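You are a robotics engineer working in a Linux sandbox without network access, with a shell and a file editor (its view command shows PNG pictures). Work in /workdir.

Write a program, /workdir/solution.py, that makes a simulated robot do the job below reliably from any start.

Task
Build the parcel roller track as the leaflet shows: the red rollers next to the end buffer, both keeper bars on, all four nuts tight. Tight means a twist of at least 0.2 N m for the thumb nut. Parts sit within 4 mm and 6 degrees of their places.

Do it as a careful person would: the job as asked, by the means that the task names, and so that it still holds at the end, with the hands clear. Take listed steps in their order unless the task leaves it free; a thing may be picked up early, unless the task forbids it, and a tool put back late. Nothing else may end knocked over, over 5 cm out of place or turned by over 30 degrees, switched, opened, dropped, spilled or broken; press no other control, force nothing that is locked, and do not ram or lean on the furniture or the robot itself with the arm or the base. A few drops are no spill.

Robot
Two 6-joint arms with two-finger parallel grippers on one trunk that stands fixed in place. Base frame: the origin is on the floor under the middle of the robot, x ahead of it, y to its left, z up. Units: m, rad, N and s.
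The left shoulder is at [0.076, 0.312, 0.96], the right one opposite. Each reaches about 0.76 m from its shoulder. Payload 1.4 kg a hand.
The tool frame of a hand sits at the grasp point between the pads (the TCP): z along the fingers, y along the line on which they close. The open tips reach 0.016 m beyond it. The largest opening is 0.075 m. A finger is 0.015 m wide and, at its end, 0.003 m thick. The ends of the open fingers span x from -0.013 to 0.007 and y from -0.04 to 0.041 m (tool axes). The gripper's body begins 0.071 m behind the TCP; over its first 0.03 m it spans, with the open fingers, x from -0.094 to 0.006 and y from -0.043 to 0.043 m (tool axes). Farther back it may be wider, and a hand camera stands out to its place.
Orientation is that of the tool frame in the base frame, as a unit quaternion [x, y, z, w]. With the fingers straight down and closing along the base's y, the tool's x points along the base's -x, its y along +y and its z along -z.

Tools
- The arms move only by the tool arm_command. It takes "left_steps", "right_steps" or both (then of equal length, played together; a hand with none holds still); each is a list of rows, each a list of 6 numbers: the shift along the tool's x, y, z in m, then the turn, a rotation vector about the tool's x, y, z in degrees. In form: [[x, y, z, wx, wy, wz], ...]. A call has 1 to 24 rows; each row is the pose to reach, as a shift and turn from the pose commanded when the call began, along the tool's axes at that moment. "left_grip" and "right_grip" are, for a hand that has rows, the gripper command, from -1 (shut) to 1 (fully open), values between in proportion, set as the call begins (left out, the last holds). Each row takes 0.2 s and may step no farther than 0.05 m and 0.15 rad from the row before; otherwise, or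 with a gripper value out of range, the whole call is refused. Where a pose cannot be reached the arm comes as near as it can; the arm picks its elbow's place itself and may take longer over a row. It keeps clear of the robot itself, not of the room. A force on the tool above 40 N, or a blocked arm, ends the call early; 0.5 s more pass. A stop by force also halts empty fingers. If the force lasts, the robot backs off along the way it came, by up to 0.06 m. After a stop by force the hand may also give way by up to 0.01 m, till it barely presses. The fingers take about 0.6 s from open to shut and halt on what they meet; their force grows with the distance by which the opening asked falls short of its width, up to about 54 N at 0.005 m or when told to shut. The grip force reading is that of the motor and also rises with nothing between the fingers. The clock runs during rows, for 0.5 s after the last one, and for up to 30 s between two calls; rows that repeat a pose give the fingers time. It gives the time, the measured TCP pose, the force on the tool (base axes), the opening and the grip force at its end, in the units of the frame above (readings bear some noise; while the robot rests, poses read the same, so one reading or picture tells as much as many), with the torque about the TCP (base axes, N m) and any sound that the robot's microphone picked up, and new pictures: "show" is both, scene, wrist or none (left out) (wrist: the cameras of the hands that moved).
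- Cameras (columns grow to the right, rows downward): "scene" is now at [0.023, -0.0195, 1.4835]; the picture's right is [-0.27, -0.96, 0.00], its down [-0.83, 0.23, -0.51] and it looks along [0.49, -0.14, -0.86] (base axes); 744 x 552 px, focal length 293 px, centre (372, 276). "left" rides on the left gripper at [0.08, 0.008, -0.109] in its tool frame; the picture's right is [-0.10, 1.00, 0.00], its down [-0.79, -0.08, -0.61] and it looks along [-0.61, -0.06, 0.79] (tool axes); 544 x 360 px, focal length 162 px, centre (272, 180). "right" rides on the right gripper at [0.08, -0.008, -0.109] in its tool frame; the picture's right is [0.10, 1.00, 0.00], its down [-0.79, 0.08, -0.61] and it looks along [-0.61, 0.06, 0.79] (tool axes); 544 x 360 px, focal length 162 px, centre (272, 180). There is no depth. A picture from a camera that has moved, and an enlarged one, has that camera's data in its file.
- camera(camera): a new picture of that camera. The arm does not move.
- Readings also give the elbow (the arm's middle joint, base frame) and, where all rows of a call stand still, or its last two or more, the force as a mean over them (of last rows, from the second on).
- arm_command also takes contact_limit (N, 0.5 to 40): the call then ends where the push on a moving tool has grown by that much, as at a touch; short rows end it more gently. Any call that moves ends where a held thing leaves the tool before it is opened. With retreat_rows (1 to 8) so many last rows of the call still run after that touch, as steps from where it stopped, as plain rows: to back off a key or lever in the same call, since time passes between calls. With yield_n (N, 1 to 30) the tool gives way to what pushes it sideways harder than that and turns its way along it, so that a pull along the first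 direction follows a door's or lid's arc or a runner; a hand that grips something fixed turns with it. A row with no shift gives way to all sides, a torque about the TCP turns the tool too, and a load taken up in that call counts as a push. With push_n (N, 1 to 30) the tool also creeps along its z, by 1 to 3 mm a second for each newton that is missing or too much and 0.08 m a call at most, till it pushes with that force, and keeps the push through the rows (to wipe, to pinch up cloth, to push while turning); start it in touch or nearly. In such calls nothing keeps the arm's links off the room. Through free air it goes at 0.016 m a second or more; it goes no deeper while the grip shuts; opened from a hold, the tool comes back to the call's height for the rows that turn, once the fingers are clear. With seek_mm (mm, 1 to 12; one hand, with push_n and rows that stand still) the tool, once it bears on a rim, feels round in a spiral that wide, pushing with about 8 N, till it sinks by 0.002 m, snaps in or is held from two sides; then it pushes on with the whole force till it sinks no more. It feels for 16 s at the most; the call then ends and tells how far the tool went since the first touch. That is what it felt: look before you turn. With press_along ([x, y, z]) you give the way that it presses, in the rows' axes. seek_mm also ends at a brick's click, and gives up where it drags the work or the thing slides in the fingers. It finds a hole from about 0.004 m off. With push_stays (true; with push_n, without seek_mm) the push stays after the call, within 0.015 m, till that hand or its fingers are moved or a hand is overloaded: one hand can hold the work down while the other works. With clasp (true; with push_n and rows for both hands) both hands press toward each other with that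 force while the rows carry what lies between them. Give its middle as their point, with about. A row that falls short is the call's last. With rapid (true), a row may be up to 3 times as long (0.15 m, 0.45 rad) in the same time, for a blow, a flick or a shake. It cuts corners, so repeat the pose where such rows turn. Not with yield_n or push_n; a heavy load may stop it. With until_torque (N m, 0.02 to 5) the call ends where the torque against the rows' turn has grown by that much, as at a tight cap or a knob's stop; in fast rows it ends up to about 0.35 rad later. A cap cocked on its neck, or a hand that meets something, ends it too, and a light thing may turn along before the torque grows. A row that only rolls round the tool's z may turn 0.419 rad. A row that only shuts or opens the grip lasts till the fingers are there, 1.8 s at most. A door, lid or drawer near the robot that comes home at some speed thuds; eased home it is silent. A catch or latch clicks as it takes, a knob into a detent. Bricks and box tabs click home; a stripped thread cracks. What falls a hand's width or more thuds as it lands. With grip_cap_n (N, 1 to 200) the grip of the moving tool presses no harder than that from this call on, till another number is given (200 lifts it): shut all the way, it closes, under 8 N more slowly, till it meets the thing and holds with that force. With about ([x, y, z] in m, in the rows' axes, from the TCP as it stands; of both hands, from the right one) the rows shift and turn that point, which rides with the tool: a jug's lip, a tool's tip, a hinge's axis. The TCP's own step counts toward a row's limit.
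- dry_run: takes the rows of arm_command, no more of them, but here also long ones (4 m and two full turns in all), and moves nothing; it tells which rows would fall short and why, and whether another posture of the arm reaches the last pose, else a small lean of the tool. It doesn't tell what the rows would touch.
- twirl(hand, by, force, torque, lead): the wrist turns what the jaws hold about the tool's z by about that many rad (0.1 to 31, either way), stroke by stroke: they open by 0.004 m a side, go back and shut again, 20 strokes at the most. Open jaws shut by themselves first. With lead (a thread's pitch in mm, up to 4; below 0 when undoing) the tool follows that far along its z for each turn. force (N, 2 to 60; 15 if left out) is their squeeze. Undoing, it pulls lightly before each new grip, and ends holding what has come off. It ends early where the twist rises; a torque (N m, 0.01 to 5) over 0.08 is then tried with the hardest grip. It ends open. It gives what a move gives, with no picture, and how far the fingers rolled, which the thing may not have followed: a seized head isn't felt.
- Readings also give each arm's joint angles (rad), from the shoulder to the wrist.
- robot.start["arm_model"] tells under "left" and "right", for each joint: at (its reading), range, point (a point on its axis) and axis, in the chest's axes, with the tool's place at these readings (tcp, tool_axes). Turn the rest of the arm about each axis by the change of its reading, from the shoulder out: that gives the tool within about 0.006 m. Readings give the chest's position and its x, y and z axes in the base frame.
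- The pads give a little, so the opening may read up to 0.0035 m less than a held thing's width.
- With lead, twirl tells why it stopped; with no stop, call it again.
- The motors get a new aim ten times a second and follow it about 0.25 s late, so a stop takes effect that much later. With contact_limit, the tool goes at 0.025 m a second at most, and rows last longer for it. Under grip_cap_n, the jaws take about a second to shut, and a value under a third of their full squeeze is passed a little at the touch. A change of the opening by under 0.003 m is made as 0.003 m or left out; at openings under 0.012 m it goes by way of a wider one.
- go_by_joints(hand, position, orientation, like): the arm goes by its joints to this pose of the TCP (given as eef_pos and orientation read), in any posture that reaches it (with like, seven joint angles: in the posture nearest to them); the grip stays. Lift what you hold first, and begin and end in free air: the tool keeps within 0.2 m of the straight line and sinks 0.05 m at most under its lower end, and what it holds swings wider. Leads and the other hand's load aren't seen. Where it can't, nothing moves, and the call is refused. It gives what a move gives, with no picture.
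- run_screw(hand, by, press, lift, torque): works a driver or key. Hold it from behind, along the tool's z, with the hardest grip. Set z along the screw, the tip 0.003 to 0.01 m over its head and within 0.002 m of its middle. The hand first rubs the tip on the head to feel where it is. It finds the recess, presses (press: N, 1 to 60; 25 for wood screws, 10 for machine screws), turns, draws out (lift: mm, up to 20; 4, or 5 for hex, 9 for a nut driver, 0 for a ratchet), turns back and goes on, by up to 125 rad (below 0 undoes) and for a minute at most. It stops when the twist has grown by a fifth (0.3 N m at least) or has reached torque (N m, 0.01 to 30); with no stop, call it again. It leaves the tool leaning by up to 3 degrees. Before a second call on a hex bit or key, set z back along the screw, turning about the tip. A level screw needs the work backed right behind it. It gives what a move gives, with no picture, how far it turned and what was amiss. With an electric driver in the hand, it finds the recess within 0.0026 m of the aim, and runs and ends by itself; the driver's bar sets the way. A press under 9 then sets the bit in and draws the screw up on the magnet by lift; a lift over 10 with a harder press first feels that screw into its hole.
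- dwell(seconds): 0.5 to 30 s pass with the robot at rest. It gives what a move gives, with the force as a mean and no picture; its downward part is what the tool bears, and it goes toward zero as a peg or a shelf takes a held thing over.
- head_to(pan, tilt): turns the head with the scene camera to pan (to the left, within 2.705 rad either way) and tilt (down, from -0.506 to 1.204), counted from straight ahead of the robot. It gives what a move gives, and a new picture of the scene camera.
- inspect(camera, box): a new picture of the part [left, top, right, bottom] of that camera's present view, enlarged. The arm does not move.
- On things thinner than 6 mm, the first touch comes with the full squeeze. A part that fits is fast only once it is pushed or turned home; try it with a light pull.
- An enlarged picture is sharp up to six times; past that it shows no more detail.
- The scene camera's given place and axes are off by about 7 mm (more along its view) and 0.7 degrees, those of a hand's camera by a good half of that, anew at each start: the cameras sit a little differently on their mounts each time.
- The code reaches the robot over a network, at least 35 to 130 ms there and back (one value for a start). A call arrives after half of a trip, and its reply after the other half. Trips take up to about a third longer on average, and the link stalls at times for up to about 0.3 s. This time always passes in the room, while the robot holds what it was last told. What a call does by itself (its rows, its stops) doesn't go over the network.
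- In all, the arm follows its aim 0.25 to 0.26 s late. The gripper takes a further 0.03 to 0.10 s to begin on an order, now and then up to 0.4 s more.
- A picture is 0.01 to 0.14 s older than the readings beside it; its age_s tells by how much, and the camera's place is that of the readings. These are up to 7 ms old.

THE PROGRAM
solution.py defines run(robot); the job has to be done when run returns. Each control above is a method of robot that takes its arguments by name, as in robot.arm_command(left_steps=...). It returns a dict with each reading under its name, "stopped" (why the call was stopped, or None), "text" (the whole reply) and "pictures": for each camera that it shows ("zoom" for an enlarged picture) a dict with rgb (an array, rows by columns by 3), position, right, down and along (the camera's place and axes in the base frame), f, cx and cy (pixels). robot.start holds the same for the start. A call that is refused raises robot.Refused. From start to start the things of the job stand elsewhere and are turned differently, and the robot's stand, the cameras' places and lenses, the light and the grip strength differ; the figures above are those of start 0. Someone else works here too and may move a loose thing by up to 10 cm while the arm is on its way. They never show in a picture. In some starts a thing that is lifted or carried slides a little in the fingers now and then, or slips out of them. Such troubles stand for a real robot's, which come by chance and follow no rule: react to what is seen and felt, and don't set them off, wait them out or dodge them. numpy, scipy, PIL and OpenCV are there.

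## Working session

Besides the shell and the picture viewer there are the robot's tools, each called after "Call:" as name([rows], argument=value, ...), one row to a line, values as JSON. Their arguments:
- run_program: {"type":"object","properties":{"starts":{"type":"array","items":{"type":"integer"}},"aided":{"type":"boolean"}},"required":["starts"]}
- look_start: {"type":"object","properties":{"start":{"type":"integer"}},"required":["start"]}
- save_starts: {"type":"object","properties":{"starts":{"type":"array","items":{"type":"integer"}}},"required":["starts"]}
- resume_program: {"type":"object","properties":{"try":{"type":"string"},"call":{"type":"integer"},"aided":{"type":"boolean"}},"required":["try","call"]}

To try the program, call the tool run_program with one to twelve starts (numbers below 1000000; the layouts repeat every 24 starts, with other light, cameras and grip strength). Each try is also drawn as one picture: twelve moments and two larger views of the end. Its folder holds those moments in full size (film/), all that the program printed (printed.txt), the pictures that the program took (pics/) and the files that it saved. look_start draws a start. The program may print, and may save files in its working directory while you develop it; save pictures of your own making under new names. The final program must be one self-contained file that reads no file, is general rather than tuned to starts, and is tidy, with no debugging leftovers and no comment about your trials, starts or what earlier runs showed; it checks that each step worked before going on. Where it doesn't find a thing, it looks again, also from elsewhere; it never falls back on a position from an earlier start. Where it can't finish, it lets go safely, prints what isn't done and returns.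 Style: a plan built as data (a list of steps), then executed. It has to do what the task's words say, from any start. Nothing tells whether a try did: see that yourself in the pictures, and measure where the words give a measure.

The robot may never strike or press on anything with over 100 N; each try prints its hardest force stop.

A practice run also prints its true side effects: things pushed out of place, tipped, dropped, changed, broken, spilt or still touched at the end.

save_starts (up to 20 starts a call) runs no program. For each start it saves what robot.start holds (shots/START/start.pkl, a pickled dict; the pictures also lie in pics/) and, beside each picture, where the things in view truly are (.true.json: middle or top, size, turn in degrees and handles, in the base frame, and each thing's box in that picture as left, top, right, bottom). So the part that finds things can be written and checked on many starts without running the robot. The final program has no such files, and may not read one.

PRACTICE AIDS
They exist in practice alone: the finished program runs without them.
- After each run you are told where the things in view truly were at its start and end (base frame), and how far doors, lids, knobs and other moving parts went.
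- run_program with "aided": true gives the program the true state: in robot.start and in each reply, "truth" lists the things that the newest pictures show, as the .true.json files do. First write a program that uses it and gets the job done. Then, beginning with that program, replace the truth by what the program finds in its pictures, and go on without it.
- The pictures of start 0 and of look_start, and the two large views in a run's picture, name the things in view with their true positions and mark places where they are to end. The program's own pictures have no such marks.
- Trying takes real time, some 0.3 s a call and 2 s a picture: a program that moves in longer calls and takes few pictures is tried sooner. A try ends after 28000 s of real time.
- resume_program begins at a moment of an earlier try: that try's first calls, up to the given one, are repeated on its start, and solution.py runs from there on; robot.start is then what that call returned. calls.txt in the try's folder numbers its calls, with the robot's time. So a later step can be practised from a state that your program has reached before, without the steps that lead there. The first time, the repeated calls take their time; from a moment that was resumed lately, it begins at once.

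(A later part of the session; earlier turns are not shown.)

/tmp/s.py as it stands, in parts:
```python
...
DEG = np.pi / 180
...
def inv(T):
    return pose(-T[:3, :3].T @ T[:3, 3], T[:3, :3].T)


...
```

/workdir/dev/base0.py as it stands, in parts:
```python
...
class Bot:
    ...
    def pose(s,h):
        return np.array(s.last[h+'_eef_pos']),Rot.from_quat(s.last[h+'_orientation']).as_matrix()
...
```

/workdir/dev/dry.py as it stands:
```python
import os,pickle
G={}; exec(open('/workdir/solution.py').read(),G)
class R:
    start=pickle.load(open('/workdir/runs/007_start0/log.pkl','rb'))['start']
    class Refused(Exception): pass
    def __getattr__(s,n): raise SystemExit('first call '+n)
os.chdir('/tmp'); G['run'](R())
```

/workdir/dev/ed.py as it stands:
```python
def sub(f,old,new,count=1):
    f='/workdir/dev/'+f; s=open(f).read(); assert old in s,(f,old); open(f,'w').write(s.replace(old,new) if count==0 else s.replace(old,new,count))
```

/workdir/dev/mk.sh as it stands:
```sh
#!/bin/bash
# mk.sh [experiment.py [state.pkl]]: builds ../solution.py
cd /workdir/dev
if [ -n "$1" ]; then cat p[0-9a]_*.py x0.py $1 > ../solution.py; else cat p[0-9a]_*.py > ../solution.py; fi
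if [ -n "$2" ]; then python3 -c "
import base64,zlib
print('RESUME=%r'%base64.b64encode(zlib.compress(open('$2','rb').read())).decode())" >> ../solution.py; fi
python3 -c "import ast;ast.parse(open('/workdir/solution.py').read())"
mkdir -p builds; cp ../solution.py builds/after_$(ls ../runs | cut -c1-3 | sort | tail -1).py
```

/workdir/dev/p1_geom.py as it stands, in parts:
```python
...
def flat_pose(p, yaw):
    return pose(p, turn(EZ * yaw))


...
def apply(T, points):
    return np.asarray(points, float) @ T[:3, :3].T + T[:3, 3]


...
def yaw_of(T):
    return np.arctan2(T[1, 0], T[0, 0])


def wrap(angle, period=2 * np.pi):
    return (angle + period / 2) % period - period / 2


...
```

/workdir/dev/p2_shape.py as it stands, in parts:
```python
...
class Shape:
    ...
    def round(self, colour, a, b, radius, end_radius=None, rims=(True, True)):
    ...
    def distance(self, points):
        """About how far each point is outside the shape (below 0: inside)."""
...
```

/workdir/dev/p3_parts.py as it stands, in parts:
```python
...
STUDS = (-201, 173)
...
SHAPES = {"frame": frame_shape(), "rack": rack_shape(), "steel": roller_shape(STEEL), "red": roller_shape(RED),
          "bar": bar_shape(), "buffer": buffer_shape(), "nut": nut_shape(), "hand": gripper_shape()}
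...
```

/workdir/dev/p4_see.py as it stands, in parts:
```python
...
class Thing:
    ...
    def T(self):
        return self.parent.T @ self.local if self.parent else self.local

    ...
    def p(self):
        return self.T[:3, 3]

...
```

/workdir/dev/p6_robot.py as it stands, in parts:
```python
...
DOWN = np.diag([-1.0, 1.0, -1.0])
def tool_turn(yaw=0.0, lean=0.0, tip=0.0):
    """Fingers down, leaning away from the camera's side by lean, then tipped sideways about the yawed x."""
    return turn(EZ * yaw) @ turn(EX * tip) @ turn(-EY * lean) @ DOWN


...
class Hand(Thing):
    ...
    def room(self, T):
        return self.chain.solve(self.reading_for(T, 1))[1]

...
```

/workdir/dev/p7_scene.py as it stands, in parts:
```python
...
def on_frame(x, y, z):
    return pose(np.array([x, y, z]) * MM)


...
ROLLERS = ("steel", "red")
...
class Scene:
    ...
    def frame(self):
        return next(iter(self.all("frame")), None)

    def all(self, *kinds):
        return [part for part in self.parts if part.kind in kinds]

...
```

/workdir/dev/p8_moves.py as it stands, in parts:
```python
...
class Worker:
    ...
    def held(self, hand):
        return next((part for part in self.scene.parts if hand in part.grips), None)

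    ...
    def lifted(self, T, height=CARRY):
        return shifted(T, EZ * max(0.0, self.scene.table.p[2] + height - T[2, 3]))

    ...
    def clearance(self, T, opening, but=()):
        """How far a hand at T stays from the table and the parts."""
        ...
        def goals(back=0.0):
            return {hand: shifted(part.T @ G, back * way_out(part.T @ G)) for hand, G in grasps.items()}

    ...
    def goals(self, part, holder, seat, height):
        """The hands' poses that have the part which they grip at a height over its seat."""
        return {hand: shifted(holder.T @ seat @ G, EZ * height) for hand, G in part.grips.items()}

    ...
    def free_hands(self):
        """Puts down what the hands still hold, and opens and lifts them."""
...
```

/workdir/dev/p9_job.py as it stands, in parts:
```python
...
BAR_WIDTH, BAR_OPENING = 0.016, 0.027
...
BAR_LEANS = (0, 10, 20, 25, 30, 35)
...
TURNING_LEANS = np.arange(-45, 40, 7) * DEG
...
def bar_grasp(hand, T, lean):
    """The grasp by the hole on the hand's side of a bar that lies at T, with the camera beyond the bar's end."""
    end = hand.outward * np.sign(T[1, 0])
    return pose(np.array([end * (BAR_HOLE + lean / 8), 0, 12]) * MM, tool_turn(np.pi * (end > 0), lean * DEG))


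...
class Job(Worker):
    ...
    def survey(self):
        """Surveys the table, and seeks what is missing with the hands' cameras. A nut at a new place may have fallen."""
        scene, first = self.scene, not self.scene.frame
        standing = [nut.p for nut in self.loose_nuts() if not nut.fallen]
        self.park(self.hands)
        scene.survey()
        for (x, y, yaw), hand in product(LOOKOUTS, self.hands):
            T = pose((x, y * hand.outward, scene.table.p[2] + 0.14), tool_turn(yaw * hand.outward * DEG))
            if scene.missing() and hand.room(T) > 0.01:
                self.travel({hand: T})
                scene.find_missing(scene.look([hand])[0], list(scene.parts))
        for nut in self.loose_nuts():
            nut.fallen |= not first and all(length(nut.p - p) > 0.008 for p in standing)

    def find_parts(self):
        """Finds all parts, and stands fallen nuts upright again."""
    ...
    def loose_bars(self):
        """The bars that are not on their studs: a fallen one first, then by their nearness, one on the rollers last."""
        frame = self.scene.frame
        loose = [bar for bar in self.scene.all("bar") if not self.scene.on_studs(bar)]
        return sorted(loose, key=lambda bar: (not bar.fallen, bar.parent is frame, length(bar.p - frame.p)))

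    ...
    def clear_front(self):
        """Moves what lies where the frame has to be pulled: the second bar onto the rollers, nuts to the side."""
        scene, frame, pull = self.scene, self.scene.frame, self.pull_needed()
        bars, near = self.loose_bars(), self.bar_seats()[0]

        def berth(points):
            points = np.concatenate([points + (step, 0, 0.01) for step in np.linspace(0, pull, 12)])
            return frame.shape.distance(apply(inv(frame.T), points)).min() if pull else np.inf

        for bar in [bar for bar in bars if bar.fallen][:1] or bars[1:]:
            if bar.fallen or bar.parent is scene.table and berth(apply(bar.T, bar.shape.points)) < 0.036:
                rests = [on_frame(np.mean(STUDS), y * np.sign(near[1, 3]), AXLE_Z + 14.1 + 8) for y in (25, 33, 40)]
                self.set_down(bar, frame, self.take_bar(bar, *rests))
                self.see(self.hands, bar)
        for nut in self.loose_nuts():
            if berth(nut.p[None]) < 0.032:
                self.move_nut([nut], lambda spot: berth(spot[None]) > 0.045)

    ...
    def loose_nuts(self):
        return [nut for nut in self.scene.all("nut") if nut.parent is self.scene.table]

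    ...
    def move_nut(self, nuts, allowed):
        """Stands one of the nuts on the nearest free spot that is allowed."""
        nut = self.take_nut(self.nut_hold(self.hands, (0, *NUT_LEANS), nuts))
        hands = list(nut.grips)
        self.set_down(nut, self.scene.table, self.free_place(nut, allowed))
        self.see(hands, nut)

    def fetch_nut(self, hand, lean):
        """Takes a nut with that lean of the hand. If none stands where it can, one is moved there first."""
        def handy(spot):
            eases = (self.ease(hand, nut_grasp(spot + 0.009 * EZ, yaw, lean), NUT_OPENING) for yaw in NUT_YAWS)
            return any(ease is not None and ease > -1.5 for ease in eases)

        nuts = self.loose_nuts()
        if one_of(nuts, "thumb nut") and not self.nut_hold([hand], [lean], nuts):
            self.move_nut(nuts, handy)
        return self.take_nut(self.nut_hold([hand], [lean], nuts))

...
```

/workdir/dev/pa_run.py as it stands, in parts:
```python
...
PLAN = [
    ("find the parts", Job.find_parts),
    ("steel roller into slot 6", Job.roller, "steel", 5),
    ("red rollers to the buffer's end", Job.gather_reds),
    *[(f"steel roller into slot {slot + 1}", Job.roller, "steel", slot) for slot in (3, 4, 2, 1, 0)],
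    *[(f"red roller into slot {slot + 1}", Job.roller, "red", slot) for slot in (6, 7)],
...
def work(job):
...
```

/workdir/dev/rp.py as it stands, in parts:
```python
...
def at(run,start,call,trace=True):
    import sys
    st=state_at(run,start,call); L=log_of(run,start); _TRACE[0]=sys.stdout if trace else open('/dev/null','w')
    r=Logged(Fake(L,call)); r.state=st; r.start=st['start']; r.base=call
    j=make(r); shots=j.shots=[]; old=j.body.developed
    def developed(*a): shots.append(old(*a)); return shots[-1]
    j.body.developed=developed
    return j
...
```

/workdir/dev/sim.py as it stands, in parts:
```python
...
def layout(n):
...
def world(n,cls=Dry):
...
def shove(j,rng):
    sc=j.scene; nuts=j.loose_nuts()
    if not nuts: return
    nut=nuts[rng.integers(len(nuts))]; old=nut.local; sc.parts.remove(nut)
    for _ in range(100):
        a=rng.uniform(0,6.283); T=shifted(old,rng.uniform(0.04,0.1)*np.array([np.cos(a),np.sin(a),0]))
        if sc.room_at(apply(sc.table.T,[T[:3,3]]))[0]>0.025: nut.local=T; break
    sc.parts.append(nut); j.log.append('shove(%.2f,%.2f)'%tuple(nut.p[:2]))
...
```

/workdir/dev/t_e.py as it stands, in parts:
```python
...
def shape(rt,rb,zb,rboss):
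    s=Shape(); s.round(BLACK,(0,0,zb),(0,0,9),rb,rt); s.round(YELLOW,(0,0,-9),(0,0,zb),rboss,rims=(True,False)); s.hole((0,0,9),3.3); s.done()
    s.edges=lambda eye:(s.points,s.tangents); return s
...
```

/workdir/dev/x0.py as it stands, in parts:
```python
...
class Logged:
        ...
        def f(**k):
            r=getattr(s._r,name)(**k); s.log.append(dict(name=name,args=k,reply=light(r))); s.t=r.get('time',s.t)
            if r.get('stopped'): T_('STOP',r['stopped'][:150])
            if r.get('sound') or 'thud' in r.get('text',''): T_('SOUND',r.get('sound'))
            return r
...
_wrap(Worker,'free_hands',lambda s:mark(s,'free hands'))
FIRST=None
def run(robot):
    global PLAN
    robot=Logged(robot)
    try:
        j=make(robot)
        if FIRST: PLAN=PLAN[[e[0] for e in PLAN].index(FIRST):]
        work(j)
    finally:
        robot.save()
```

```bash
cd /workdir/dev; export OMP_NUM_THREADS=1 OPENBLAS_NUM_THREADS=1
cat >> sim.py <<'EOF'
def upto(n,last):
    r,j=world(n)
    for name,step,*a in PLAN:
        r.step=name
        if MOVE and name==('thumb nut 1 on and tight','clear the table before the frame')[n%3==0]: shove(j,np.random.default_rng(n))
        if name.startswith(last): return r,j
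        getattr(j,step.__name__)(*a)
def tell(j): print('  ',' '.join('%s(%.3f %.3f %.0f)'%(p.kind,*p.p[:2],yaw_of(p.T)/DEG) for p in j.scene.parts if p.parent is j.scene.table))
EOF
cat > t_x.py <<'EOF'
from sim import *
for n in range(12):
    L=layout(n); f=L[0][1][:3,3]; print(n,'%.3f %.3f'%tuple(f[:2]),' '.join('%s(%.3f %.3f %.0f)'%(k,*T[:2,3],wrap(yaw_of(T),np.pi)/DEG) for k,T in L if k in('bar','buffer','rack')))
for n in (170,229):
    r,j=upto(n,'clear'); tell(j)
    bar=j.loose_bars()[1]
    for place in (bar.T,j.scene.frame.T@on_frame(np.mean(STUDS),-40,62)):
      for h in j.hands: print([(round(1e3*h.room(T)),round(1e3*h.room(j.lifted(T))),round(1e3*j.clearance(T,BAR_OPENING,[bar]))) for lean in BAR_LEANS for T in [place@bar_grasp(h,place,lean)]])
r,j=upto(197,'steel roller into slot 1'); tell(j); print([(q.kind,q.p) for q in j.scene.all(*ROLLERS) if q.parent.kind=='rack'])
r,j=upto(209,'end buffer'); tell(j)
EOF
ERR=1 MOVE=1 python3 t_x.py 2>&1 | cut -c1-350
```

```text
0 0.544 -0.114 rack(0.568 0.259 81) rack(0.637 -0.470 -76) bar(0.421 -0.102 86) bar(0.362 -0.087 87) buffer(0.687 -0.300 10)
1 0.533 -0.044 rack(0.561 0.306 63) rack(0.526 -0.420 73) bar(0.411 0.015 87) bar(0.353 -0.038 86) buffer(0.686 -0.200 -23)
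2 0.523 -0.052 rack(0.488 -0.416 -61) rack(0.536 0.319 60) bar(0.356 -0.037 -89) bar(0.405 -0.046 89) buffer(0.662 -0.066 10)
3 0.547 -0.108 rack(0.559 -0.481 -84) rack(0.573 0.217 -86) bar(0.424 -0.081 -88) bar(0.368 -0.105 88) buffer(0.696 -0.263 -42)
4 0.542 -0.133 rack(0.538 -0.487 84) rack(0.647 0.228 87) bar(0.375 -0.115 -89) bar(0.427 -0.129 -90) buffer(0.662 -0.396 5)
5 0.535 -0.104 rack(0.519 -0.454 85) rack(0.539 0.261 -66) bar(0.401 -0.095 -88) bar(0.343 -0.105 88) buffer(0.648 -0.220 -2)
6 0.544 -0.057 rack(0.586 -0.407 -87) rack(0.584 0.314 71) bar(0.421 -0.054 -87) bar(0.365 -0.059 86) buffer(0.715 -0.140 -6)
7 0.543 -0.117 rack(0.566 -0.494 69) rack(0.579 0.236 57) bar(0.362 -0.069 89) bar(0.414 -0.094 89) buffer(0.723 -0.315 -4)
8 0.525 -0.169 rack(0.540 -0.511 85) rack(0.520 0.157 -81) bar(0.380 -0.179 87) bar(0.337 -0.093 -90) buffer(0.649 -0.334 14)
9 0.544 -0.197 rack(0.599 0.187 -64) rack(0.575 -0.526 -82) bar(0.417 -0.180 88) bar(0.361 -0.198 -87) buffer(0.693 -0.289 -2)
10 0.539 0.003 rack(0.540 0.335 86) rack(0.611 -0.372 76) bar(0.419 0.001 -88) bar(0.361 0.044 89) buffer(0.696 -0.162 35)
11 0.590 -0.051 rack(0.546 -0.422 74) rack(0.603 0.336 61) bar(0.467 -0.032 -87) bar(0.398 -0.031 90) buffer(0.748 -0.210 18)
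   frame(0.549 -0.011 -90) rack(0.508 0.318 -81) rack(0.516 -0.379 -94) bar(0.405 0.009 87) bar(0.358 0.052 86) buffer(0.700 -0.068 -21) nut(0.396 0.253 0) nut(0.375 0.352 0) nut(0.387 -0.267 0) nut(0.357 -0.357 0)
[(126, 110, -2), (111, 111, -2), (95, 95, -3), (86, 86, -3), (77, 77, -3), (67, 67, -3)]
[(159, 104, 4), (172, 127, 3), (152, 148, 3), (143, 158, 3), (135, 156, 3), (128, 148, 3)]
[(47, 37, 12), (58, 48, 12), (67, 56, 12), (71, 60, 12), (74, 63, 12), (76, 66, 12)]
[(44, 34, 12), (56, 46, 12), (66, 56, 12), (71, 61, 12), (74, 64, 12), (77, 68, 12)]
   frame(0.587 -0.199 -90) rack(0.587 0.167 -98) rack(0.646 -0.566 -98) bar(0.465 -0.176 86) bar(0.392 -0.140 86) buffer(0.720 -0.381 26) nut(0.444 0.072 0) nut(0.433 0.133 0) nut(0.482 -0.446 0) nut(0.497 -0.490 0)
[(75, 56, 4), (99, 77, 3), (121, 98, 3), (131, 108, 3), (140, 118, 3), (149, 128, 3)]
[(93, 93, 4), (77, 77, 3), (59, 59, 3), (50, 50, 3), (40, 40, 3), (29, 29, 3)]
[(-71, -79, 12), (-48, -57, 12), (-26, -36, 12), (-16, -25, 12), (-6, -15, 12), (3, -5, 12)]
[(38, 29, 12), (33, 23, 12), (25, 15, 12), (20, 5, 12), (14, -10, 12), (3, -40, 12)]
   frame(0.581 -0.024 -90) rack(0.622 0.322 -67) rack(0.684 -0.413 -122) bar(0.440 0.026 87) bar(0.388 -0.014 93) buffer(0.738 -0.086 -33) nut(0.407 0.213 0) nut(0.481 0.329 0) nut(0.389 -0.244 0) nut(0.424 -0.321 0)
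[('red', array([ 0.6476, -0.4696,  0.7647])), ('steel', array([ 0.7201, -0.3557,  0.7647])), ('red', array([ 0.6959, -0.3937,  0.7647]))]
   frame(0.478 -0.049 -90) rack(0.494 0.285 -76) rack(0.606 -0.393 -116) buffer(0.679 -0.117 -36)
```

```bash
cd /workdir/dev; export OMP_NUM_THREADS=1 OPENBLAS_NUM_THREADS=1
cat > e_tmp.py <<'EOF'
from ed import sub
sub('p9_job.py','''        for bar in [bar for bar in bars if bar.fallen][:1] or bars[1:]:''','''        def from_bars(point):
            return min((bar.shape.distance(apply(inv(bar.T), [point]))[0] for bar in bars), default=np.inf)

        self.move_nuts_aside(from_bars)
        for bar in [bar for bar in bars if bar.fallen][:1] or bars[1:]:''')
sub('p9_job.py','''        for nut in self.loose_nuts():
            if berth(nut.p[None]) < 0.032:
                self.move_nut([nut], lambda spot: berth(spot[None]) > 0.045)
''','''        self.move_nuts_aside(lambda point: min(berth(point[None]), from_bars(point)))
''')
sub('p9_job.py','''    def fetch_nut(self, hand, lean):''','''    def move_nuts_aside(self, berth):
        """Moves the nuts that stand too near to something; berth tells how far a point is from that."""
        for nut in self.loose_nuts():
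            if berth(nut.p) < 0.032:
                self.move_nut([nut], lambda spot: berth(spot) > 0.045)

    def fetch_nut(self, hand, lean):''')
sub('p9_job.py','''"""Moves what lies where the frame has to be pulled: the second bar onto the rollers, nuts to the side."""''','''"""Makes way for the frame to be pulled: the second bar goes onto the rollers, nuts to the side."""''')
EOF
python3 e_tmp.py
cat > t_x.py <<'EOF'
from sim import *
for n in range(12):
    L=layout(n); print(n,'%.3f'%min(SHAPES['bar'].distance(apply(inv(B),[N[:3,3]]))[0] for k,B in L if k=='bar' for q,N in L if q=='nut'),end='; ')
EOF
python3 t_x.py; ERR=1 MOVE=1 python3 sim.py "[170,4,7,9,11]" | cut -c1-260; grep -E "MARK|TROUBLE" ../runs/027_start51/trace.txt | tail -12; tail -5 ../runs/027_start51/calls.txt
```

```text
0 0.056; 1 0.037; 2 0.041; 3 0.039; 4 0.037; 5 0.035; 6 0.038; 7 0.039; 8 0.048; 9 0.040; 10 0.041; 11 0.040; 170 0.549 -0.011 rollers 10 n bar 0:0,0:-10 bar 0:0,0:0 pull 70 bar 0:-20,0:-20 bar 0:-35,0:-35 shove(0.41,-0.37) n l10/180 n r10/180 n l30/165 n r30/160 buffer -52:-20 | 10s 
4 0.542 -0.133 rollers 10 bar 0:-35,0:0 n bar 0:-35,0:-25 pull 70 bar 0:-20,0:-20 bar 0:-35,0:-20 shove(0.36,0.11) n l10/180 n r10/180 n l30/130 n r10/180 buffer -28:0 | 10s 
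7 0.543 -0.117 rollers 10 bar 0:-35,0:0 n bar 0:-10,0:0 pull 75 bar 0:-20,0:-20 bar 0:-35,0:-20 shove(0.48,0.15) n l10/180 n r10/180 n l35/130 n r10/180 buffer 44:-0 | 11s 
9 0.544 -0.197 rollers 10 shove(0.41,-0.46) bar 0:-35,0:0 n bar 0:-20,0:0 pull 95 bar 0:-20,0:-20 bar 0:-35,0:-20 n l10/180 n r10/180 n l35/115 n r10/180 buffer 36:0 | 11s 
11 0.590 -0.051 rollers 10 bar 0:-35,0:-35 n bar 8:-10,-8:0 pull 105 bar 0:-20,0:-20 bar -0:-35,0:-30 shove(0.38,-0.36) n l10/180 n r10/180 n l30/145 n r20/170 buffer -48:-0 | 11s 
 198  253.2 MARK draw the frame within reach
 219  274.6 MARK far keeper bar
 226  284.3 TROUBLE a move was stopped in row 6 (right hand): the held thing left the tool; the commanded pose is now the measured one
 226  284.3 MARK free hands
 232  293.6 TROUBLE the hands do not reach a keeper bar or its place
 232  293.6 MARK free hands
 233  293.6 TROUBLE the hands do not reach a keeper bar or its place
 233  293.6 MARK free hands
 234  293.6 TROUBLE the hands do not reach a keeper bar or its place
 234  293.6 MARK free hands
 235  293.6 TROUBLE the hands do not reach a keeper bar or its place
 235  293.6 MARK free hands
231 293.6 s arm_command
232 293.7 s inspect
233 297.1 s inspect
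234 300.7 s inspect
235 304.1 s inspect
```

```bash
cd /workdir/dev; export OMP_NUM_THREADS=1 OPENBLAS_NUM_THREADS=1
cat > e_tmp.py <<'EOF'
from ed import sub
sub('x0.py','''        work(j)
    finally:''','''        if LAST: PLAN=PLAN[:[e[0] for e in PLAN].index(LAST)+1]
        if RECOVER: PLAN=[('recover',lambda j:(j.free_hands(),j.find_parts()))]+PLAN
        work(j)
    finally:''')
sub('x0.py','FIRST=None','FIRST=LAST=None; RECOVER=False')
EOF
python3 e_tmp.py
cat > e17.py <<'EOF'
FIRST=LAST='far keeper bar'; RECOVER=True
EOF
./mk.sh e17.py ../runs/027_start51/state_226.pkl; python3 dry.py
```

```text
first call arm_command
```

Call:
resume_program(try="027_start51", call=226)

```text
start 51: the program ran to its end; ended at 335 s after 40 calls; force stops 0; side effects: none; picture: runs/028_start51/film.png
truly, at the start (base frame, m): steel roller middle [0.555, 0.28, 0.765], turned -86.0 degrees; steel roller middle [0.558, 0.235, 0.765], turned -86.0 degrees; steel roller middle [0.564, 0.145, 0.765], turned -86.0 degrees; steel roller middle [0.541, -0.417, 0.765], turned -84.0 degrees; steel roller middle [0.551, -0.506, 0.765], turned -84.0 degrees; steel roller middle [0.556, -0.551, 0.765], turned -84.0 degrees; brake roller middle [0.561, 0.19, 0.765], turned -86.0 degrees; brake roller middle [0.546, -0.461, 0.765], turned -84.0 degrees; keeper bar middle [0.355, -0.109, 0.748], turned -92.0 degrees; keeper bar middle [0.411, -0.085, 0.748], turned -87.0 degrees; end buffer middle [0.684, -0.266, 0.765], turned -42.0 degrees; thumb nut middle [0.353, 0.148, 0.749], turned -34.0 degrees; thumb nut middle [0.411, 0.238, 0.749], turned -30.0 degrees; thumb nut middle [0.383, -0.358, 0.749], turned -167.0 degrees; thumb nut middle [0.338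, -0.452, 0.749], turned -140.0 degrees; pen tray middle [0.02, 0.686, 0.854], turned -44.0 degrees
truly, at the end (base frame, m): steel roller middle [0.482, 0.059, 0.78], turned -89.0 degrees; steel roller middle [0.482, 0.014, 0.78], turned -90.0 degrees; steel roller middle [0.482, -0.032, 0.78], turned -89.0 degrees; steel roller middle [0.483, -0.166, 0.78], turned -89.0 degrees; steel roller middle [0.483, -0.121, 0.78], turned -89.0 degrees; steel roller middle [0.483, -0.076, 0.78], turned -90.0 degrees; brake roller middle [0.484, -0.211, 0.78], turned -89.0 degrees; brake roller middle [0.485, -0.256, 0.78], turned -89.0 degrees; keeper bar middle [0.558, -0.099, 0.793], turned -89.0 degrees; keeper bar middle [0.406, -0.1, 0.793], turned -89.0 degrees; end buffer middle [0.684, -0.266, 0.765], turned -42.0 degrees; thumb nut middle [0.353, 0.148, 0.749], turned -34.0 degrees; thumb nut middle [0.411, 0.238, 0.749], turned -30.0 degrees; thumb nut middle [0.383, -0.358, 0.749], turned -167.0 degrees; roller rest middle [0.556, 0.213, 0.754], turned -86.0 degrees; track frame middle [0.482, -0.113, 0.777], turned -89.0 degrees
The track is built.
```

```bash
cd /workdir; cut -c1-260 runs/028_start51/trace.txt
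```

```text
 226    0.0 MARK recover
 226    0.0 MARK free hands
 227  286.2 STOP stopped in row 2 (left hand): the force on the tool changed by as much as was asked; the commanded pose now lies on the row's line, as far along as th
 232  293.5 survey missing [] frame(0.476 -0.114 0.740 -90) rack(0.551 0.213 0.740 94) rack(0.539 -0.484 0.740 97) buffer(0.678 -0.267 0.765 138) nut(0.332 -0.455 0.749 122) nut(0.377 -0.360 0.749 166) nut(0.348 0.148 0.749 5) nut(0.406 0.239 0.749 38) bar(0.5
 232  293.5 MARK far keeper bar
 232  293.5 take bar(0.554 -0.094 0.821 90 FALLEN 4) left tilt 36 right tilt 19
 235  302.8   look l[  0.3   2.0  -0.6   0.1   0.3   0.1] r[  0.3  -0.3   0.3  -0.2   0.5   0.2] frame 339/378 bar 218/228 rack 196/200 rack 8/11 bar 159/166[ -3.0  -1.4   1.8   0.8   4.0   0.7]
 240  308.8   taken [ -0.6   0.0  -0.3  -0.1  -0.0  -0.1] 0.0157 [  0.4   0.0  -1.9   0.0   0.0   0.1] 0.0157
 244  311.5   look l[  0.8  -0.2  -0.2   0.1   0.1   0.1] r[  0.2   1.5  -0.6  -0.0   0.1   0.1] frame 371/429 bar 219/228 rack 213/216 rack 0/2 bar 71/75[  0.7  -0.0  -0.2   0.2   0.2  -0.0]
 245  313.1   miss  -0.4  -0.7  33.5 F [-6.5  1.2 -1.2] |  -1.1  -1.0  33.2 F [ 9.4 -0.3 -0.6]
 249  313.1   look l[ -0.0   0.4   0.4  -0.1  -0.1   0.1] r[ -0.3   0.3  -0.8   0.0   0.1   0.1] frame 470/527 bar 282/292 rack 208/213 rack 10/18 bar 282/305[  0.4  -0.7   0.4   0.1   0.2   0.1]
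 250  315.3   miss   0.4  -0.8  31.4 F [ 4.3 -0.2 -0.2] |  -0.7   0.1  31.9 F [-0.6 -0.3 -1. ]
 251  316.3   miss   1.3  -0.8  28.6 F [1.5 0.6 2.2] |   0.8  -0.0  28.1 F [ 1.9 -0.6  3.9]
 253  318.3   miss   0.0   0.6  39.9 F [-2.   0.9 -1.7] |  -0.7   0.4  36.9 F [ 7.8 -1.3 -0.2]
 257  318.3   look l[ -0.1  -0.2   0.2   0.0   0.0  -0.0] r[  0.2  -0.1   0.1  -0.0   0.1  -0.0] frame 441/505 bar 287/299 rack 200/202 rack 11/12 bar 279/303[ -0.2  -0.1   0.7   0.5   0.1  -0.4]
 258  320.5   miss  -0.8  -0.6  29.9 F [ 4.1 -1.5  0. ] |  -1.1  -0.3  30.1 F [ 8.1  0.1 -1.3]
 259  321.3   miss  -0.1   0.6  24.7 F [ 7.4 -1.3 -0.7] |  -0.6   1.6  23.6 F [ 5.8 -1.4 -2.3]
 260  322.1   miss   0.5   0.8  22.7 F [-3.3 -0.2 -0.1] |  -0.4  -0.7  22.1 F [-4.6  0.9 -1. ]
 260  322.1   miss   0.5   0.8  22.7 F [-3.3 -0.2 -0.1] |  -0.4  -0.7  22.1 F [-4.6  0.9 -1. ]
 261  327.4   miss   0.8  -0.8  15.8 F [-0.1  0.5  1.3] |   0.5  -0.3  15.3 F [ 0.9 -0.4  4.1]
 262  332.8   miss   0.7  -0.1   0.4 F [0.6 0.  2. ] |  -0.1   0.1  -0.2 F [-7.9 -0.2 -1. ]
 262  332.8   let go bar [  0.7  -0.1   0.4   0.1  -0.1   0.0] F [0.6 0.  2. ] [ -0.1   0.1  -0.2   0.4   0.1  -0.2] F [-7.9 -0.2 -1. ]
 266  335.1   look l[ -0.3  -1.0  -0.4   0.2   0.1  -0.2] r[  1.0  -0.4  -0.0  -0.1  -0.1   0.1] frame 343/381 bar 208/219 rack 229/235 rack 5/7 bar 109/127
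```

```bash
cd /workdir/dev; grep -E "MARK|TROUBLE" ../runs/027_start57/trace.txt | tail -11 | head -5;  grep -E "MARK|TROUBLE" ../runs/024_start33/trace.txt | tail -14;  grep -E "MARK|TROUBLE" ../runs/024_start27/trace.txt | tail -22; ls /tmp/states | grep -E "^24_(27|33)_(647|648|234|529|233)"
cat > e17.py <<'EOF'
FIRST=LAST='thumb nut 4 on and tight'; RECOVER=True
EOF
./mk.sh e17.py ../runs/027_start57/state_587.pkl; python3 dry.py
```

```text
 587  991.5 MARK thumb nut 4 on and tight
 587  991.5 TROUBLE the right hand reaches no nut
 587  991.5 MARK free hands
 589  995.7 TROUBLE the right hand reaches no nut
 589  995.7 MARK free hands
 494  848.3 MARK thumb nut 3 on and tight
 526  883.3 TROUBLE the nut is not where it was (6 of 63 edge points)
 526  883.3 MARK free hands
 647 1146.4 MARK thumb nut 4 on and tight
 647 1146.4 TROUBLE the right hand reaches no nut
 647 1146.4 MARK free hands
 649 1150.6 TROUBLE the right hand reaches no nut
 649 1150.6 MARK free hands
 650 1150.6 TROUBLE the right hand reaches no nut
 650 1150.6 MARK free hands
 651 1150.6 TROUBLE the right hand reaches no nut
 651 1150.6 MARK free hands
 652 1150.6 TROUBLE the right hand reaches no nut
 652 1150.6 MARK free hands
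  68   95.2 MARK steel roller into slot 5
  82  114.8 MARK steel roller into slot 3
  99  139.1 MARK steel roller into slot 2
 115  158.5 MARK steel roller into slot 1
 129  176.0 MARK red roller into slot 7
 145  198.6 MARK red roller into slot 8
 159  216.3 MARK clear the table before the frame
 174  234.1 TROUBLE the nut is not where it was (5 of 63 edge points)
 174  234.1 MARK free hands
 178  238.6 MARK near keeper bar
 208  279.7 MARK draw the frame within reach
 229  303.5 MARK far keeper bar
 229  303.5 TROUBLE the hands do not reach a keeper bar or its place
 229  303.5 MARK free hands
 235  312.8 TROUBLE the hands do not reach a keeper bar or its place
 235  312.8 MARK free hands
 236  312.8 TROUBLE the hands do not reach a keeper bar or its place
 236  312.8 MARK free hands
 237  312.8 TROUBLE the hands do not reach a keeper bar or its place
 237  312.8 MARK free hands
 238  312.8 TROUBLE the hands do not reach a keeper bar or its place
 238  312.8 MARK free hands
24_27_234.pkl
24_33_529.pkl
24_33_648.pklfirst call arm_command
```

Call:
resume_program(try="027_start57", call=587)

```text
start 57: the program ran to its end; ended at 1243 s after 134 calls; force stops 0; side effects: none; picture: runs/029_start57/film.png
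truly, at the start (base frame, m): steel roller middle [0.559, 0.232, 0.765], turned -64.0 degrees; steel roller middle [0.579, 0.191, 0.765], turned -64.0 degrees; steel roller middle [0.618, 0.11, 0.765], turned -64.0 degrees; steel roller middle [0.557, -0.475, 0.765], turned -82.0 degrees; steel roller middle [0.571, -0.564, 0.765], turned -82.0 degrees; steel roller middle [0.577, -0.608, 0.765], turned -82.0 degrees; brake roller middle [0.598, 0.151, 0.765], turned -64.0 degrees; brake roller middle [0.564, -0.519, 0.765], turned -82.0 degrees; keeper bar middle [0.351, -0.214, 0.748], turned -87.0 degrees; keeper bar middle [0.407, -0.196, 0.748], turned -92.0 degrees; end buffer middle [0.683, -0.304, 0.765], turned 177.0 degrees; thumb nut middle [0.443, 0.057, 0.749], turned 124.0 degrees; thumb nut middle [0.353, 0.118, 0.749], turned 38.0 degrees; thumb nut middle [0.413, -0.436, 0.749], turned -163.0 degrees; thumb nut middle [0.421, -0.553, 0.749], turned -8.0 degrees; track frame middle [0.535, -0.212, 0.777], turned -90.0 degrees
truly, at the end (base frame, m): steel roller middle [0.446, -0.087, 0.78], turned -90.0 degrees; steel roller middle [0.446, -0.133, 0.78], turned -90.0 degrees; steel roller middle [0.446, -0.042, 0.78], turned -90.0 degrees; steel roller middle [0.448, -0.267, 0.78], turned -90.0 degrees; steel roller middle [0.447, -0.177, 0.78], turned -90.0 degrees; steel roller middle [0.447, -0.223, 0.78], turned -90.0 degrees; brake roller middle [0.448, -0.312, 0.78], turned -90.0 degrees; brake roller middle [0.448, -0.357, 0.78], turned -90.0 degrees; keeper bar middle [0.522, -0.2, 0.793], turned -90.0 degrees; keeper bar middle [0.37, -0.2, 0.793], turned -90.0 degrees; end buffer middle [0.683, -0.304, 0.765], turned 177.0 degrees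; thumb nut middle [0.522, -0.386, 0.81], turned 176.0 degrees; thumb nut middle [0.52, -0.012, 0.81], turned 125.0 degrees; thumb nut middle [0.37, -0.013, 0.81], turned -54.0 degrees; thumb nut middle [0.372, -0.387, 0.81], turned 46.0 degrees; roller rest middle [0.563, -0.539, 0.754], turned -81.0 degrees
The track is built.
```

```bash
cd /workdir/dev; grep -E "MARK|TROUBLE|take|STOP" ../runs/029_start57/trace.txt | cut -c1-200; mkdir -p states; cp /tmp/states/24_27_234.pkl /tmp/states/24_33_648.pkl states/
./mk.sh e17.py states/24_33_648.pkl; python3 dry.py
```

```text
 587    0.0 MARK recover
 587    0.0 MARK free hands
 589  995.5 MARK thumb nut 4 on and tight
 589  995.5 take nut(0.444 0.064 0.749 180) left tilt 10
 593 1005.3   taken [  0.1  -0.0  -0.7  -0.4  -0.2   0.0] 0.0257
 604 1018.8 take nut(0.420 0.059 0.749 180) right tilt 10
 613 1033.5   taken [  0.4  -0.0  -2.7  -0.1   0.1  -0.1] 0.0257
 697 1223.2 STOP stopped in row 3 (right hand): the torque grew by the amount asked; the commanded pose is now the measured one
 711 1234.2 STOP stopped in row 3 (right hand): the torque grew by the amount asked; the commanded pose is now the measured onefirst call inspect
```

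Call:
resume_program(try="024_start33", call=648)

```text
start 33: the program ran to its end; ended at 1379 s after 128 calls; force stops 0; side effects: none; picture: runs/030_start33/film.png
truly, at the start (base frame, m): steel roller middle [0.559, 0.232, 0.765], turned -64.0 degrees; steel roller middle [0.579, 0.191, 0.765], turned -64.0 degrees; steel roller middle [0.618, 0.11, 0.765], turned -64.0 degrees; steel roller middle [0.557, -0.475, 0.765], turned -82.0 degrees; steel roller middle [0.571, -0.564, 0.765], turned -82.0 degrees; steel roller middle [0.577, -0.608, 0.765], turned -82.0 degrees; brake roller middle [0.598, 0.151, 0.765], turned -64.0 degrees; brake roller middle [0.564, -0.519, 0.765], turned -82.0 degrees; keeper bar middle [0.351, -0.214, 0.748], turned -87.0 degrees; keeper bar middle [0.407, -0.196, 0.748], turned -92.0 degrees; end buffer middle [0.683, -0.304, 0.765], turned 177.0 degrees; thumb nut middle [0.443, 0.057, 0.749], turned 124.0 degrees; thumb nut middle [0.353, 0.118, 0.749], turned 38.0 degrees; thumb nut middle [0.413, -0.436, 0.749], turned -163.0 degrees; thumb nut middle [0.421, -0.553, 0.749], turned -8.0 degrees; track frame middle [0.535, -0.212, 0.777], turned -90.0 degrees
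truly, at the end (base frame, m): 
recover: there is no free place for the nut
recover: there is no free place for the nut
recover: there is no free place for the nut
recover: there is no free place for the nut
recover: there is no free place for the nut
recover: there is no free place for the nut
Not done: recover; thumb nut 4 on and tight
```

```bash
cd /workdir; cut -c1-260 runs/030_start33/trace.txt | head -30
```

```text
 648    0.0 MARK recover
 648    0.0 MARK free hands
 649    0.0 survey missing [] frame(0.438 -0.218 0.740 -90) rack(0.578 0.168 0.740 116) rack(0.554 -0.546 0.740 98) buffer(0.677 -0.311 0.765 178) nut(0.443 0.111 0.751 180 FALLEN 179) | load ste red ste ste ste ste red ste bar bar nut nut nut
 652 1160.6   look l[  0.5  -0.0   0.3  -0.2   0.3   0.2] frame 97/110 bar 130/135 bar 30/43 rack 164/170
 652 1160.6   stands False nut(0.441 0.110 0.753 180 FALLEN 178)
 652 1160.6 take nut(0.441 0.110 0.753 180 FALLEN 178) left tilt 39
 654 1167.4   look l[  0.8  -0.4   0.1   0.1  -0.7  -0.3] frame 62/66 bar 4/5 bar 11/13 rack 286/305 nut 71/80[ -0.3  -2.0  -5.9  -3.4   4.1  -0.1]
 658 1172.2   taken [ -0.1   0.1  -1.1   0.3  -0.2   0.1] 0.0253
 658 1172.2 TROUBLE there is no free place for the nut
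 658 1172.2 MARK free hands
 661 1177.6   look l[  0.9   0.5  -0.6  -0.3   0.0   0.3] frame 50/57 bar 7/7 bar 12/17 rack 329/338 nut 40/46[ -1.9  -0.2  -0.5   0.5   2.1  -0.5]
 665 1181.9   let go nut [  1.5  -0.3   1.7  -0.1  -0.4   0.0] F [-7.3 -0.1  2.2]
 671 1191.5 survey missing [] frame(0.438 -0.218 0.740 -90) rack(0.578 0.168 0.740 116) rack(0.554 -0.547 0.740 98) buffer(0.677 -0.311 0.765 177) nut(0.445 0.111 0.750 180 FALLEN 177) | load ste red ste ste ste ste red ste bar bar nut nut nut
 674 1198.1   look l[ -1.2  -0.1   0.3   0.2   0.6  -0.0] frame 96/108 bar 127/131 bar 32/52 rack 183/188
 674 1198.1   stands False nut(0.443 0.110 0.754 -180 FALLEN 178)
 674 1198.1 take nut(0.443 0.110 0.754 -180 FALLEN 178) left tilt 39
 676 1205.0   look l[  1.0  -0.4   0.3  -0.0  -0.6  -0.3] frame 58/64 bar 6/7 bar 11/16 rack 301/309 nut 72/80[ -0.3  -2.2  -6.1  -5.3   3.0  -0.1]
 680 1210.1   taken [  0.1  -0.2  -1.1   0.2   0.2  -0.2] 0.0250
 680 1210.1 TROUBLE there is no free place for the nut
 680 1210.1 MARK free hands
 683 1215.5   look l[  0.8   0.8  -0.4  -0.2  -0.2   0.3] frame 50/53 bar 6/8 bar 13/18 rack 324/332 nut 38/46[ -2.2   0.2  -0.8   0.7   3.0  -0.7]
 686 1218.7   let go nut [ -0.6   0.4   2.0  -0.2   0.6   0.0] F [-4.7  0.   3.9]
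 692 1228.8 survey missing [] frame(0.438 -0.218 0.740 -90) rack(0.578 0.168 0.740 116) rack(0.554 -0.547 0.740 98) buffer(0.677 -0.311 0.765 177) nut(0.445 0.110 0.749 180 FALLEN 177) | load ste red ste ste ste ste red ste bar bar nut nut nut
 695 1235.5   look l[ -1.5   0.0   0.1   0.2   0.6   0.0] frame 97/111 bar 129/135 bar 33/48 rack 176/181
 695 1235.5   stands False nut(0.443 0.110 0.753 -180 FALLEN 178)
 695 1235.5 take nut(0.443 0.110 0.753 -180 FALLEN 178) left tilt 39
 697 1242.5   look l[  0.7  -0.9   0.5  -0.0  -0.4  -0.3] frame 62/68 bar 6/7 bar 11/15 rack 290/304 nut 78/82[ -0.3  -1.8  -5.5  -4.1   2.5  -0.0]
 700 1246.7   taken [  0.1  -0.2  -1.3   0.2  -0.2   0.5] 0.0253
 700 1246.7 TROUBLE there is no free place for the nut
 700 1246.7 MARK free hands
```

```bash
cd /workdir/dev; export OMP_NUM_THREADS=1 OPENBLAS_NUM_THREADS=1
cat > t_x.py <<'EOF'
from rp import *
j=at(30,33,658); nut=j.held(j.hands[0]); h=j.hands[0]
print(Rotation.from_matrix(h.T[:3,:3]@DOWN).as_euler('ZXY')/DEG, (inv(h.T)@nut.T))
for end in TURNING_LEANS[:4]:
  R=tool_turn(np.pi/2,end)@(inv(h.T)@nut.T)[:3,:3]
  height=-(nut.shape.points@R[2]).min(); print(end/DEG,np.arccos(R[2,2])/DEG,height)
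  for e in range(8):
    place=flat_pose([0.4,0.25,height],e*np.pi/4)@pose(R=R)
    T=j.goals(nut,j.scene.table,place,0)[h]
    print('  ',e,Rotation.from_matrix(T[:3,:3]@DOWN).as_euler('ZXY')/DEG,'%.3f %.3f %.4f'%(h.room(T),h.room(j.lifted(T)),j.clearance(T,h.last_open)))
EOF
python3 t_x.py | head -24
```

```text
[-120.1747   -1.6059  -44.1285] [[-0.3694  0.6694  0.6445  0.0006]
 [-0.8652 -0.5009  0.0244 -0.    ]
 [ 0.3392 -0.5486  0.7642  0.014 ]
 [ 0.      0.      0.      1.    ]]
-45.0 94.85269058883789 0.013813803832712345
   0 [90.  0. 45.] 0.127 0.087 -0.0012
   1 [135.   0.  45.] -0.045 -0.045 -0.0012
   2 [180.   0.  45.] -0.142 -0.142 -0.0012
   3 [-135.    0.   45.] 0.048 0.047 -0.0012
   4 [-90.  -0.  45.] 0.079 0.042 -0.0012
   5 [-45.  -0.  45.] -0.076 -0.106 -0.0085
   6 [-0. -0. 45.] -0.086 -0.114 -0.0072
   7 [45. -0. 45.] -0.026 -0.053 -0.0012
-38.0 101.85055667339327 0.014668766137218249
   0 [90.  0. 38.] 0.127 0.096 0.0097
   1 [135.   0.  38.] -0.044 -0.044 0.0097
   2 [180.   0.  38.] -0.141 -0.141 0.0097
   3 [-135.    0.   38.] 0.043 0.043 0.0097
   4 [-90.  -0.  38.] 0.097 0.057 0.0097
   5 [-45.  -0.  38.] -0.023 -0.055 -0.0066
   6 [-0. -0. 38.] -0.073 -0.101 -0.0015
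   7 [45. -0. 38.] 0.009 -0.024 0.0097
-31.0 108.84830991175565 0.01530505092493268
   0 [90.  0. 31.] 0.115 0.102 0.0108
```

```bash
cd /workdir/dev; sed -i 's/^TURNING_LEANS = .*/TURNING_LEANS = np.linspace(-38, 38, 11) * DEG/' p9_job.py
./mk.sh e17.py states/24_33_648.pkl; python3 dry.py
```

```text
first call inspect
```

Call:
resume_program(try="024_start33", call=648)

```text
start 33: the program ran to its end; ended at 1517 s after 194 calls; force stops 0; side effects: none; picture: runs/031_start33/film.png
truly, at the start (base frame, m): steel roller middle [0.559, 0.232, 0.765], turned -64.0 degrees; steel roller middle [0.579, 0.191, 0.765], turned -64.0 degrees; steel roller middle [0.618, 0.11, 0.765], turned -64.0 degrees; steel roller middle [0.557, -0.475, 0.765], turned -82.0 degrees; steel roller middle [0.571, -0.564, 0.765], turned -82.0 degrees; steel roller middle [0.577, -0.608, 0.765], turned -82.0 degrees; brake roller middle [0.598, 0.151, 0.765], turned -64.0 degrees; brake roller middle [0.564, -0.519, 0.765], turned -82.0 degrees; keeper bar middle [0.351, -0.214, 0.748], turned -87.0 degrees; keeper bar middle [0.407, -0.196, 0.748], turned -92.0 degrees; end buffer middle [0.683, -0.304, 0.765], turned 177.0 degrees; thumb nut middle [0.443, 0.057, 0.749], turned 124.0 degrees; thumb nut middle [0.353, 0.118, 0.749], turned 38.0 degrees; thumb nut middle [0.413, -0.436, 0.749], turned -163.0 degrees; thumb nut middle [0.421, -0.553, 0.749], turned -8.0 degrees; track frame middle [0.535, -0.212, 0.777], turned -90.0 degrees
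truly, at the end (base frame, m): steel roller middle [0.443, -0.086, 0.78], turned -89.0 degrees; steel roller middle [0.444, -0.131, 0.78], turned -89.0 degrees; steel roller middle [0.443, -0.041, 0.78], turned -89.0 degrees; steel roller middle [0.447, -0.266, 0.78], turned -89.0 degrees; steel roller middle [0.445, -0.176, 0.78], turned -89.0 degrees; steel roller middle [0.445, -0.221, 0.78], turned -89.0 degrees; brake roller middle [0.447, -0.311, 0.78], turned -90.0 degrees; brake roller middle [0.448, -0.356, 0.78], turned -89.0 degrees; keeper bar middle [0.52, -0.198, 0.793], turned -89.0 degrees; keeper bar middle [0.369, -0.2, 0.793], turned -89.0 degrees; end buffer middle [0.683, -0.304, 0.765], turned 177.0 degrees; thumb nut middle [0.517, -0.011, 0.81], turned -160.0 degrees; thumb nut middle [0.522, -0.385, 0.81], turned 12.0 degrees; thumb nut middle [0.367, -0.013, 0.81], turned -55.0 degrees; thumb nut middle [0.372, -0.387, 0.81], turned 49.0 degrees; roller rest middle [0.562, -0.539, 0.754], turned -82.0 degrees
The track is built.
```

```bash
cd /workdir; cut -c1-260 runs/031_start33/trace.txt | grep -vE "miss |twist" | head -50
```

```text
 648    0.0 MARK recover
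 648    0.0 MARK free hands
 649    0.0 survey missing [] frame(0.438 -0.218 0.740 -90) rack(0.578 0.168 0.740 116) rack(0.554 -0.546 0.740 98) buffer(0.677 -0.311 0.765 177) nut(0.443 0.111 0.751 180 FALLEN 179) | load ste red ste ste ste ste red ste bar bar nut nut nut
 652 1160.5   look l[  0.5   0.2   0.2  -0.2   0.2   0.1] frame 96/109 bar 127/132 bar 33/53 rack 173/175
 652 1160.5   stands False nut(0.441 0.110 0.754 -180 FALLEN 178)
 652 1160.5 take nut(0.441 0.110 0.754 -180 FALLEN 178) left tilt 38
 654 1167.3   look l[  0.6  -1.1   0.5   0.0  -0.4  -0.3] frame 60/68 bar 6/9 bar 8/13 rack 282/298 nut 70/81[  0.2  -1.8  -6.1  -3.8   2.9  -0.1]
 657 1171.5   taken [  0.2  -0.5  -0.9   0.3   0.1   0.3] 0.0253
 661 1181.5   look l[ -0.8   1.2  -1.4   0.1   0.2   0.2] frame 142/152 bar 28/29 bar 13/15 rack 294/301 nut 33/40[ -1.8  -0.2  -1.4   1.1   3.0  -1.0]
 666 1186.5   let go nut [ -0.6  -0.6  -2.0  -0.1  -0.3  -0.2] F [0.  0.3 2.9]
 670 1192.3 survey missing [] frame(0.438 -0.218 0.740 -90) rack(0.578 0.168 0.740 116) rack(0.554 -0.547 0.740 98) buffer(0.677 -0.311 0.765 177) nut(0.420 0.123 0.753 90 FALLEN 91) | load ste red ste ste ste ste red ste bar bar nut nut nut
 673 1200.9   look l[  0.3  -0.1   0.8  -0.0   0.2   0.2] frame 80/92 bar 129/134 bar 48/90 rack 133/136
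 673 1200.9   stands False nut(0.421 0.122 0.753 -91 FALLEN 89)
 673 1200.9 take nut(0.421 0.122 0.753 -91 FALLEN 89) right tilt 30
 677 1212.2   look r[ -0.3  -0.9   1.4  -0.3   0.3  -0.1] frame 0/0 bar 0/0 bar 0/0 rack 252/288 nut 61/61[ -2.1   2.8  -0.0  -0.5  -0.0  -1.7]
 681 1217.0   taken [ -1.1  -0.0  -0.5   0.2  -0.2   0.2] 0.0253
 684 1223.3   look r[  1.0   0.4  -2.1   1.0   0.3   0.6] frame 120/134 bar 22/24 bar 8/22 rack 81/85 nut 54/57[ -0.6   0.0  -0.4  -0.2   3.4  -0.4]
 691 1230.0   let go nut [  1.4   2.7   5.4   0.4  -0.1   0.0] F [ 0.6 -1.   0.2]
 696 1240.0 survey missing [] frame(0.438 -0.218 0.740 -90) rack(0.578 0.168 0.740 116) rack(0.554 -0.547 0.740 98) buffer(0.677 -0.311 0.765 177) nut(0.356 0.204 0.751 -0 FALLEN 11) | load ste red ste ste ste ste red ste bar bar nut nut nut
 699 1245.5   look l[  0.2   0.0   0.3   0.0  -0.0  -0.1] frame 81/92 bar 105/109 bar 69/79 rack 61/71
 699 1245.5   stands True nut(0.356 0.204 0.749 -0)
 699 1245.5 MARK thumb nut 4 on and tight
 699 1245.5 take nut(0.356 0.204 0.749 -0) left tilt 0
 701 1249.3   look l[ -0.1   0.0   0.2   0.1  -0.1  -0.0] frame 81/90 bar 79/81 bar 21/34 rack 21/22 nut 60/60
 704 1252.7   taken [  1.2  -0.0   1.0   0.1  -0.1  -0.1] 0.0253
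 707 1260.1   look l[  0.3   0.4   0.6  -0.1   0.2   0.2] frame 67/72 bar 93/95 bar 132/138 rack 9/11 nut 56/59[ -0.3  -0.1   0.8  -0.0   0.5   0.0]
 710 1263.3   let go nut [  0.4   0.9  -0.9   0.1  -0.1   0.2] F [ 0.1 -0.1  4.7]
 713 1265.6   look l[ -0.1  -0.4  -0.6  -0.0   0.1  -0.1] frame 63/67 bar 92/94 bar 134/141 rack 9/11 nut 59/61
 713 1265.6 take nut(0.340 0.100 0.749 -0) right tilt 10
 717 1275.6   look r[  0.1  -0.0   1.9  -0.4   0.1  -0.2] frame 75/83 bar 105/108 bar 131/137 rack 11/12 nut 58/59
 719 1278.4   taken [ -0.1  -0.0  -0.6  -0.0  -0.0   0.2] 0.0253
 722 1285.0   look r[  0.1   2.3  -1.2  -0.4  -0.8  -0.1] frame 171/200 bar 36/37 bar 99/110 rack 161/163 nut 42/51[ -1.9   0.2   1.4   0.0   1.8  -0.0]
 725 1286.2   look r[  0.1  -0.5  -0.4   0.4   0.0  -0.0] frame 185/212 bar 94/152 bar 94/104 rack 179/181 nut 134/160[  1.5  -0.2  -2.2   0.3  -3.7  -0.1]
 732 1292.2   look r[ -0.3   0.0  -0.5  -0.2   0.1   0.2] frame 174/207 bar 96/131 bar 93/99 rack 183/188 nut 131/157[  0.3   0.0  -0.4  -0.1   0.1   0.0]
 739 1298.1   look r[ -0.2  -0.8   0.0   0.0   0.0  -0.1] frame 175/205 bar 100/130 bar 89/96 rack 184/187 nut 135/161[  0.1  -0.0  -0.1   0.5   0.1  -0.1]
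 746 1304.1   look r[ -0.5   1.0  -0.7  -0.0   0.2   0.1] frame 181/215 bar 100/134 bar 95/102 rack 179/182 nut 131/161[ -0.0   0.0   0.0  -0.2  -0.1   0.0]
 751 1308.0   look r[  0.0   0.0  -0.6  -0.1   0.0   0.0] frame 183/212 bar 110/123 bar 94/99 rack 176/178 nut 135/159[ -0.1  -0.0   0.2  -0.3  -0.2   0.0]
 757 1312.6   look r[  0.2  -1.8   0.8   0.1  -0.1  -0.3] frame 174/200 bar 91/119 bar 90/99 rack 189/189 nut 135/160[ -0.0  -0.0   0.0  -0.0   0.1   0.0]
 760 1316.2   let go nut 
 763 1318.0   look r[  1.4  -0.3   1.1  -0.2  -0.3  -0.1] frame 189/211 bar 37/40 bar 95/99 rack 192/194 nut 55/59
 769 1330.3   look r[ -2.3  -0.1   0.8   0.5   0.0   0.0] frame 115/130 bar 38/45 bar 133/141 rack 136/169 nut 62/67
 771 1336.1   look r[  0.8   1.8  -1.6  -0.3   0.1   0.2] frame 190/219 bar 35/37 bar 96/103 rack 181/184 nut 56/58
 791 1385.9   look r[  0.6  -0.5  -0.1  -0.2   0.1  -0.1] frame 187/215 bar 34/36 bar 96/101 rack 196/198 nut 59/61
 808 1441.5   look r[  0.5  -0.3  -0.2  -0.0  -0.1  -0.1] frame 186/218 bar 31/34 bar 91/100 rack 198/201 nut 55/61
 826 1502.0   look r[  0.5   1.2   0.4   0.2  -0.1   0.1] frame 187/215 bar 31/33 bar 94/102 rack 194/195 nut 52/60
 828 1504.7 STOP stopped in row 3 (right hand): the torque grew by the amount asked; the commanded pose is now the measured one
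 832 1506.8   look r[ -0.3   0.2   0.2  -0.0   0.0   0.1] frame 213/263 bar 97/172 bar 90/96 rack 194/197 nut 149/188
```

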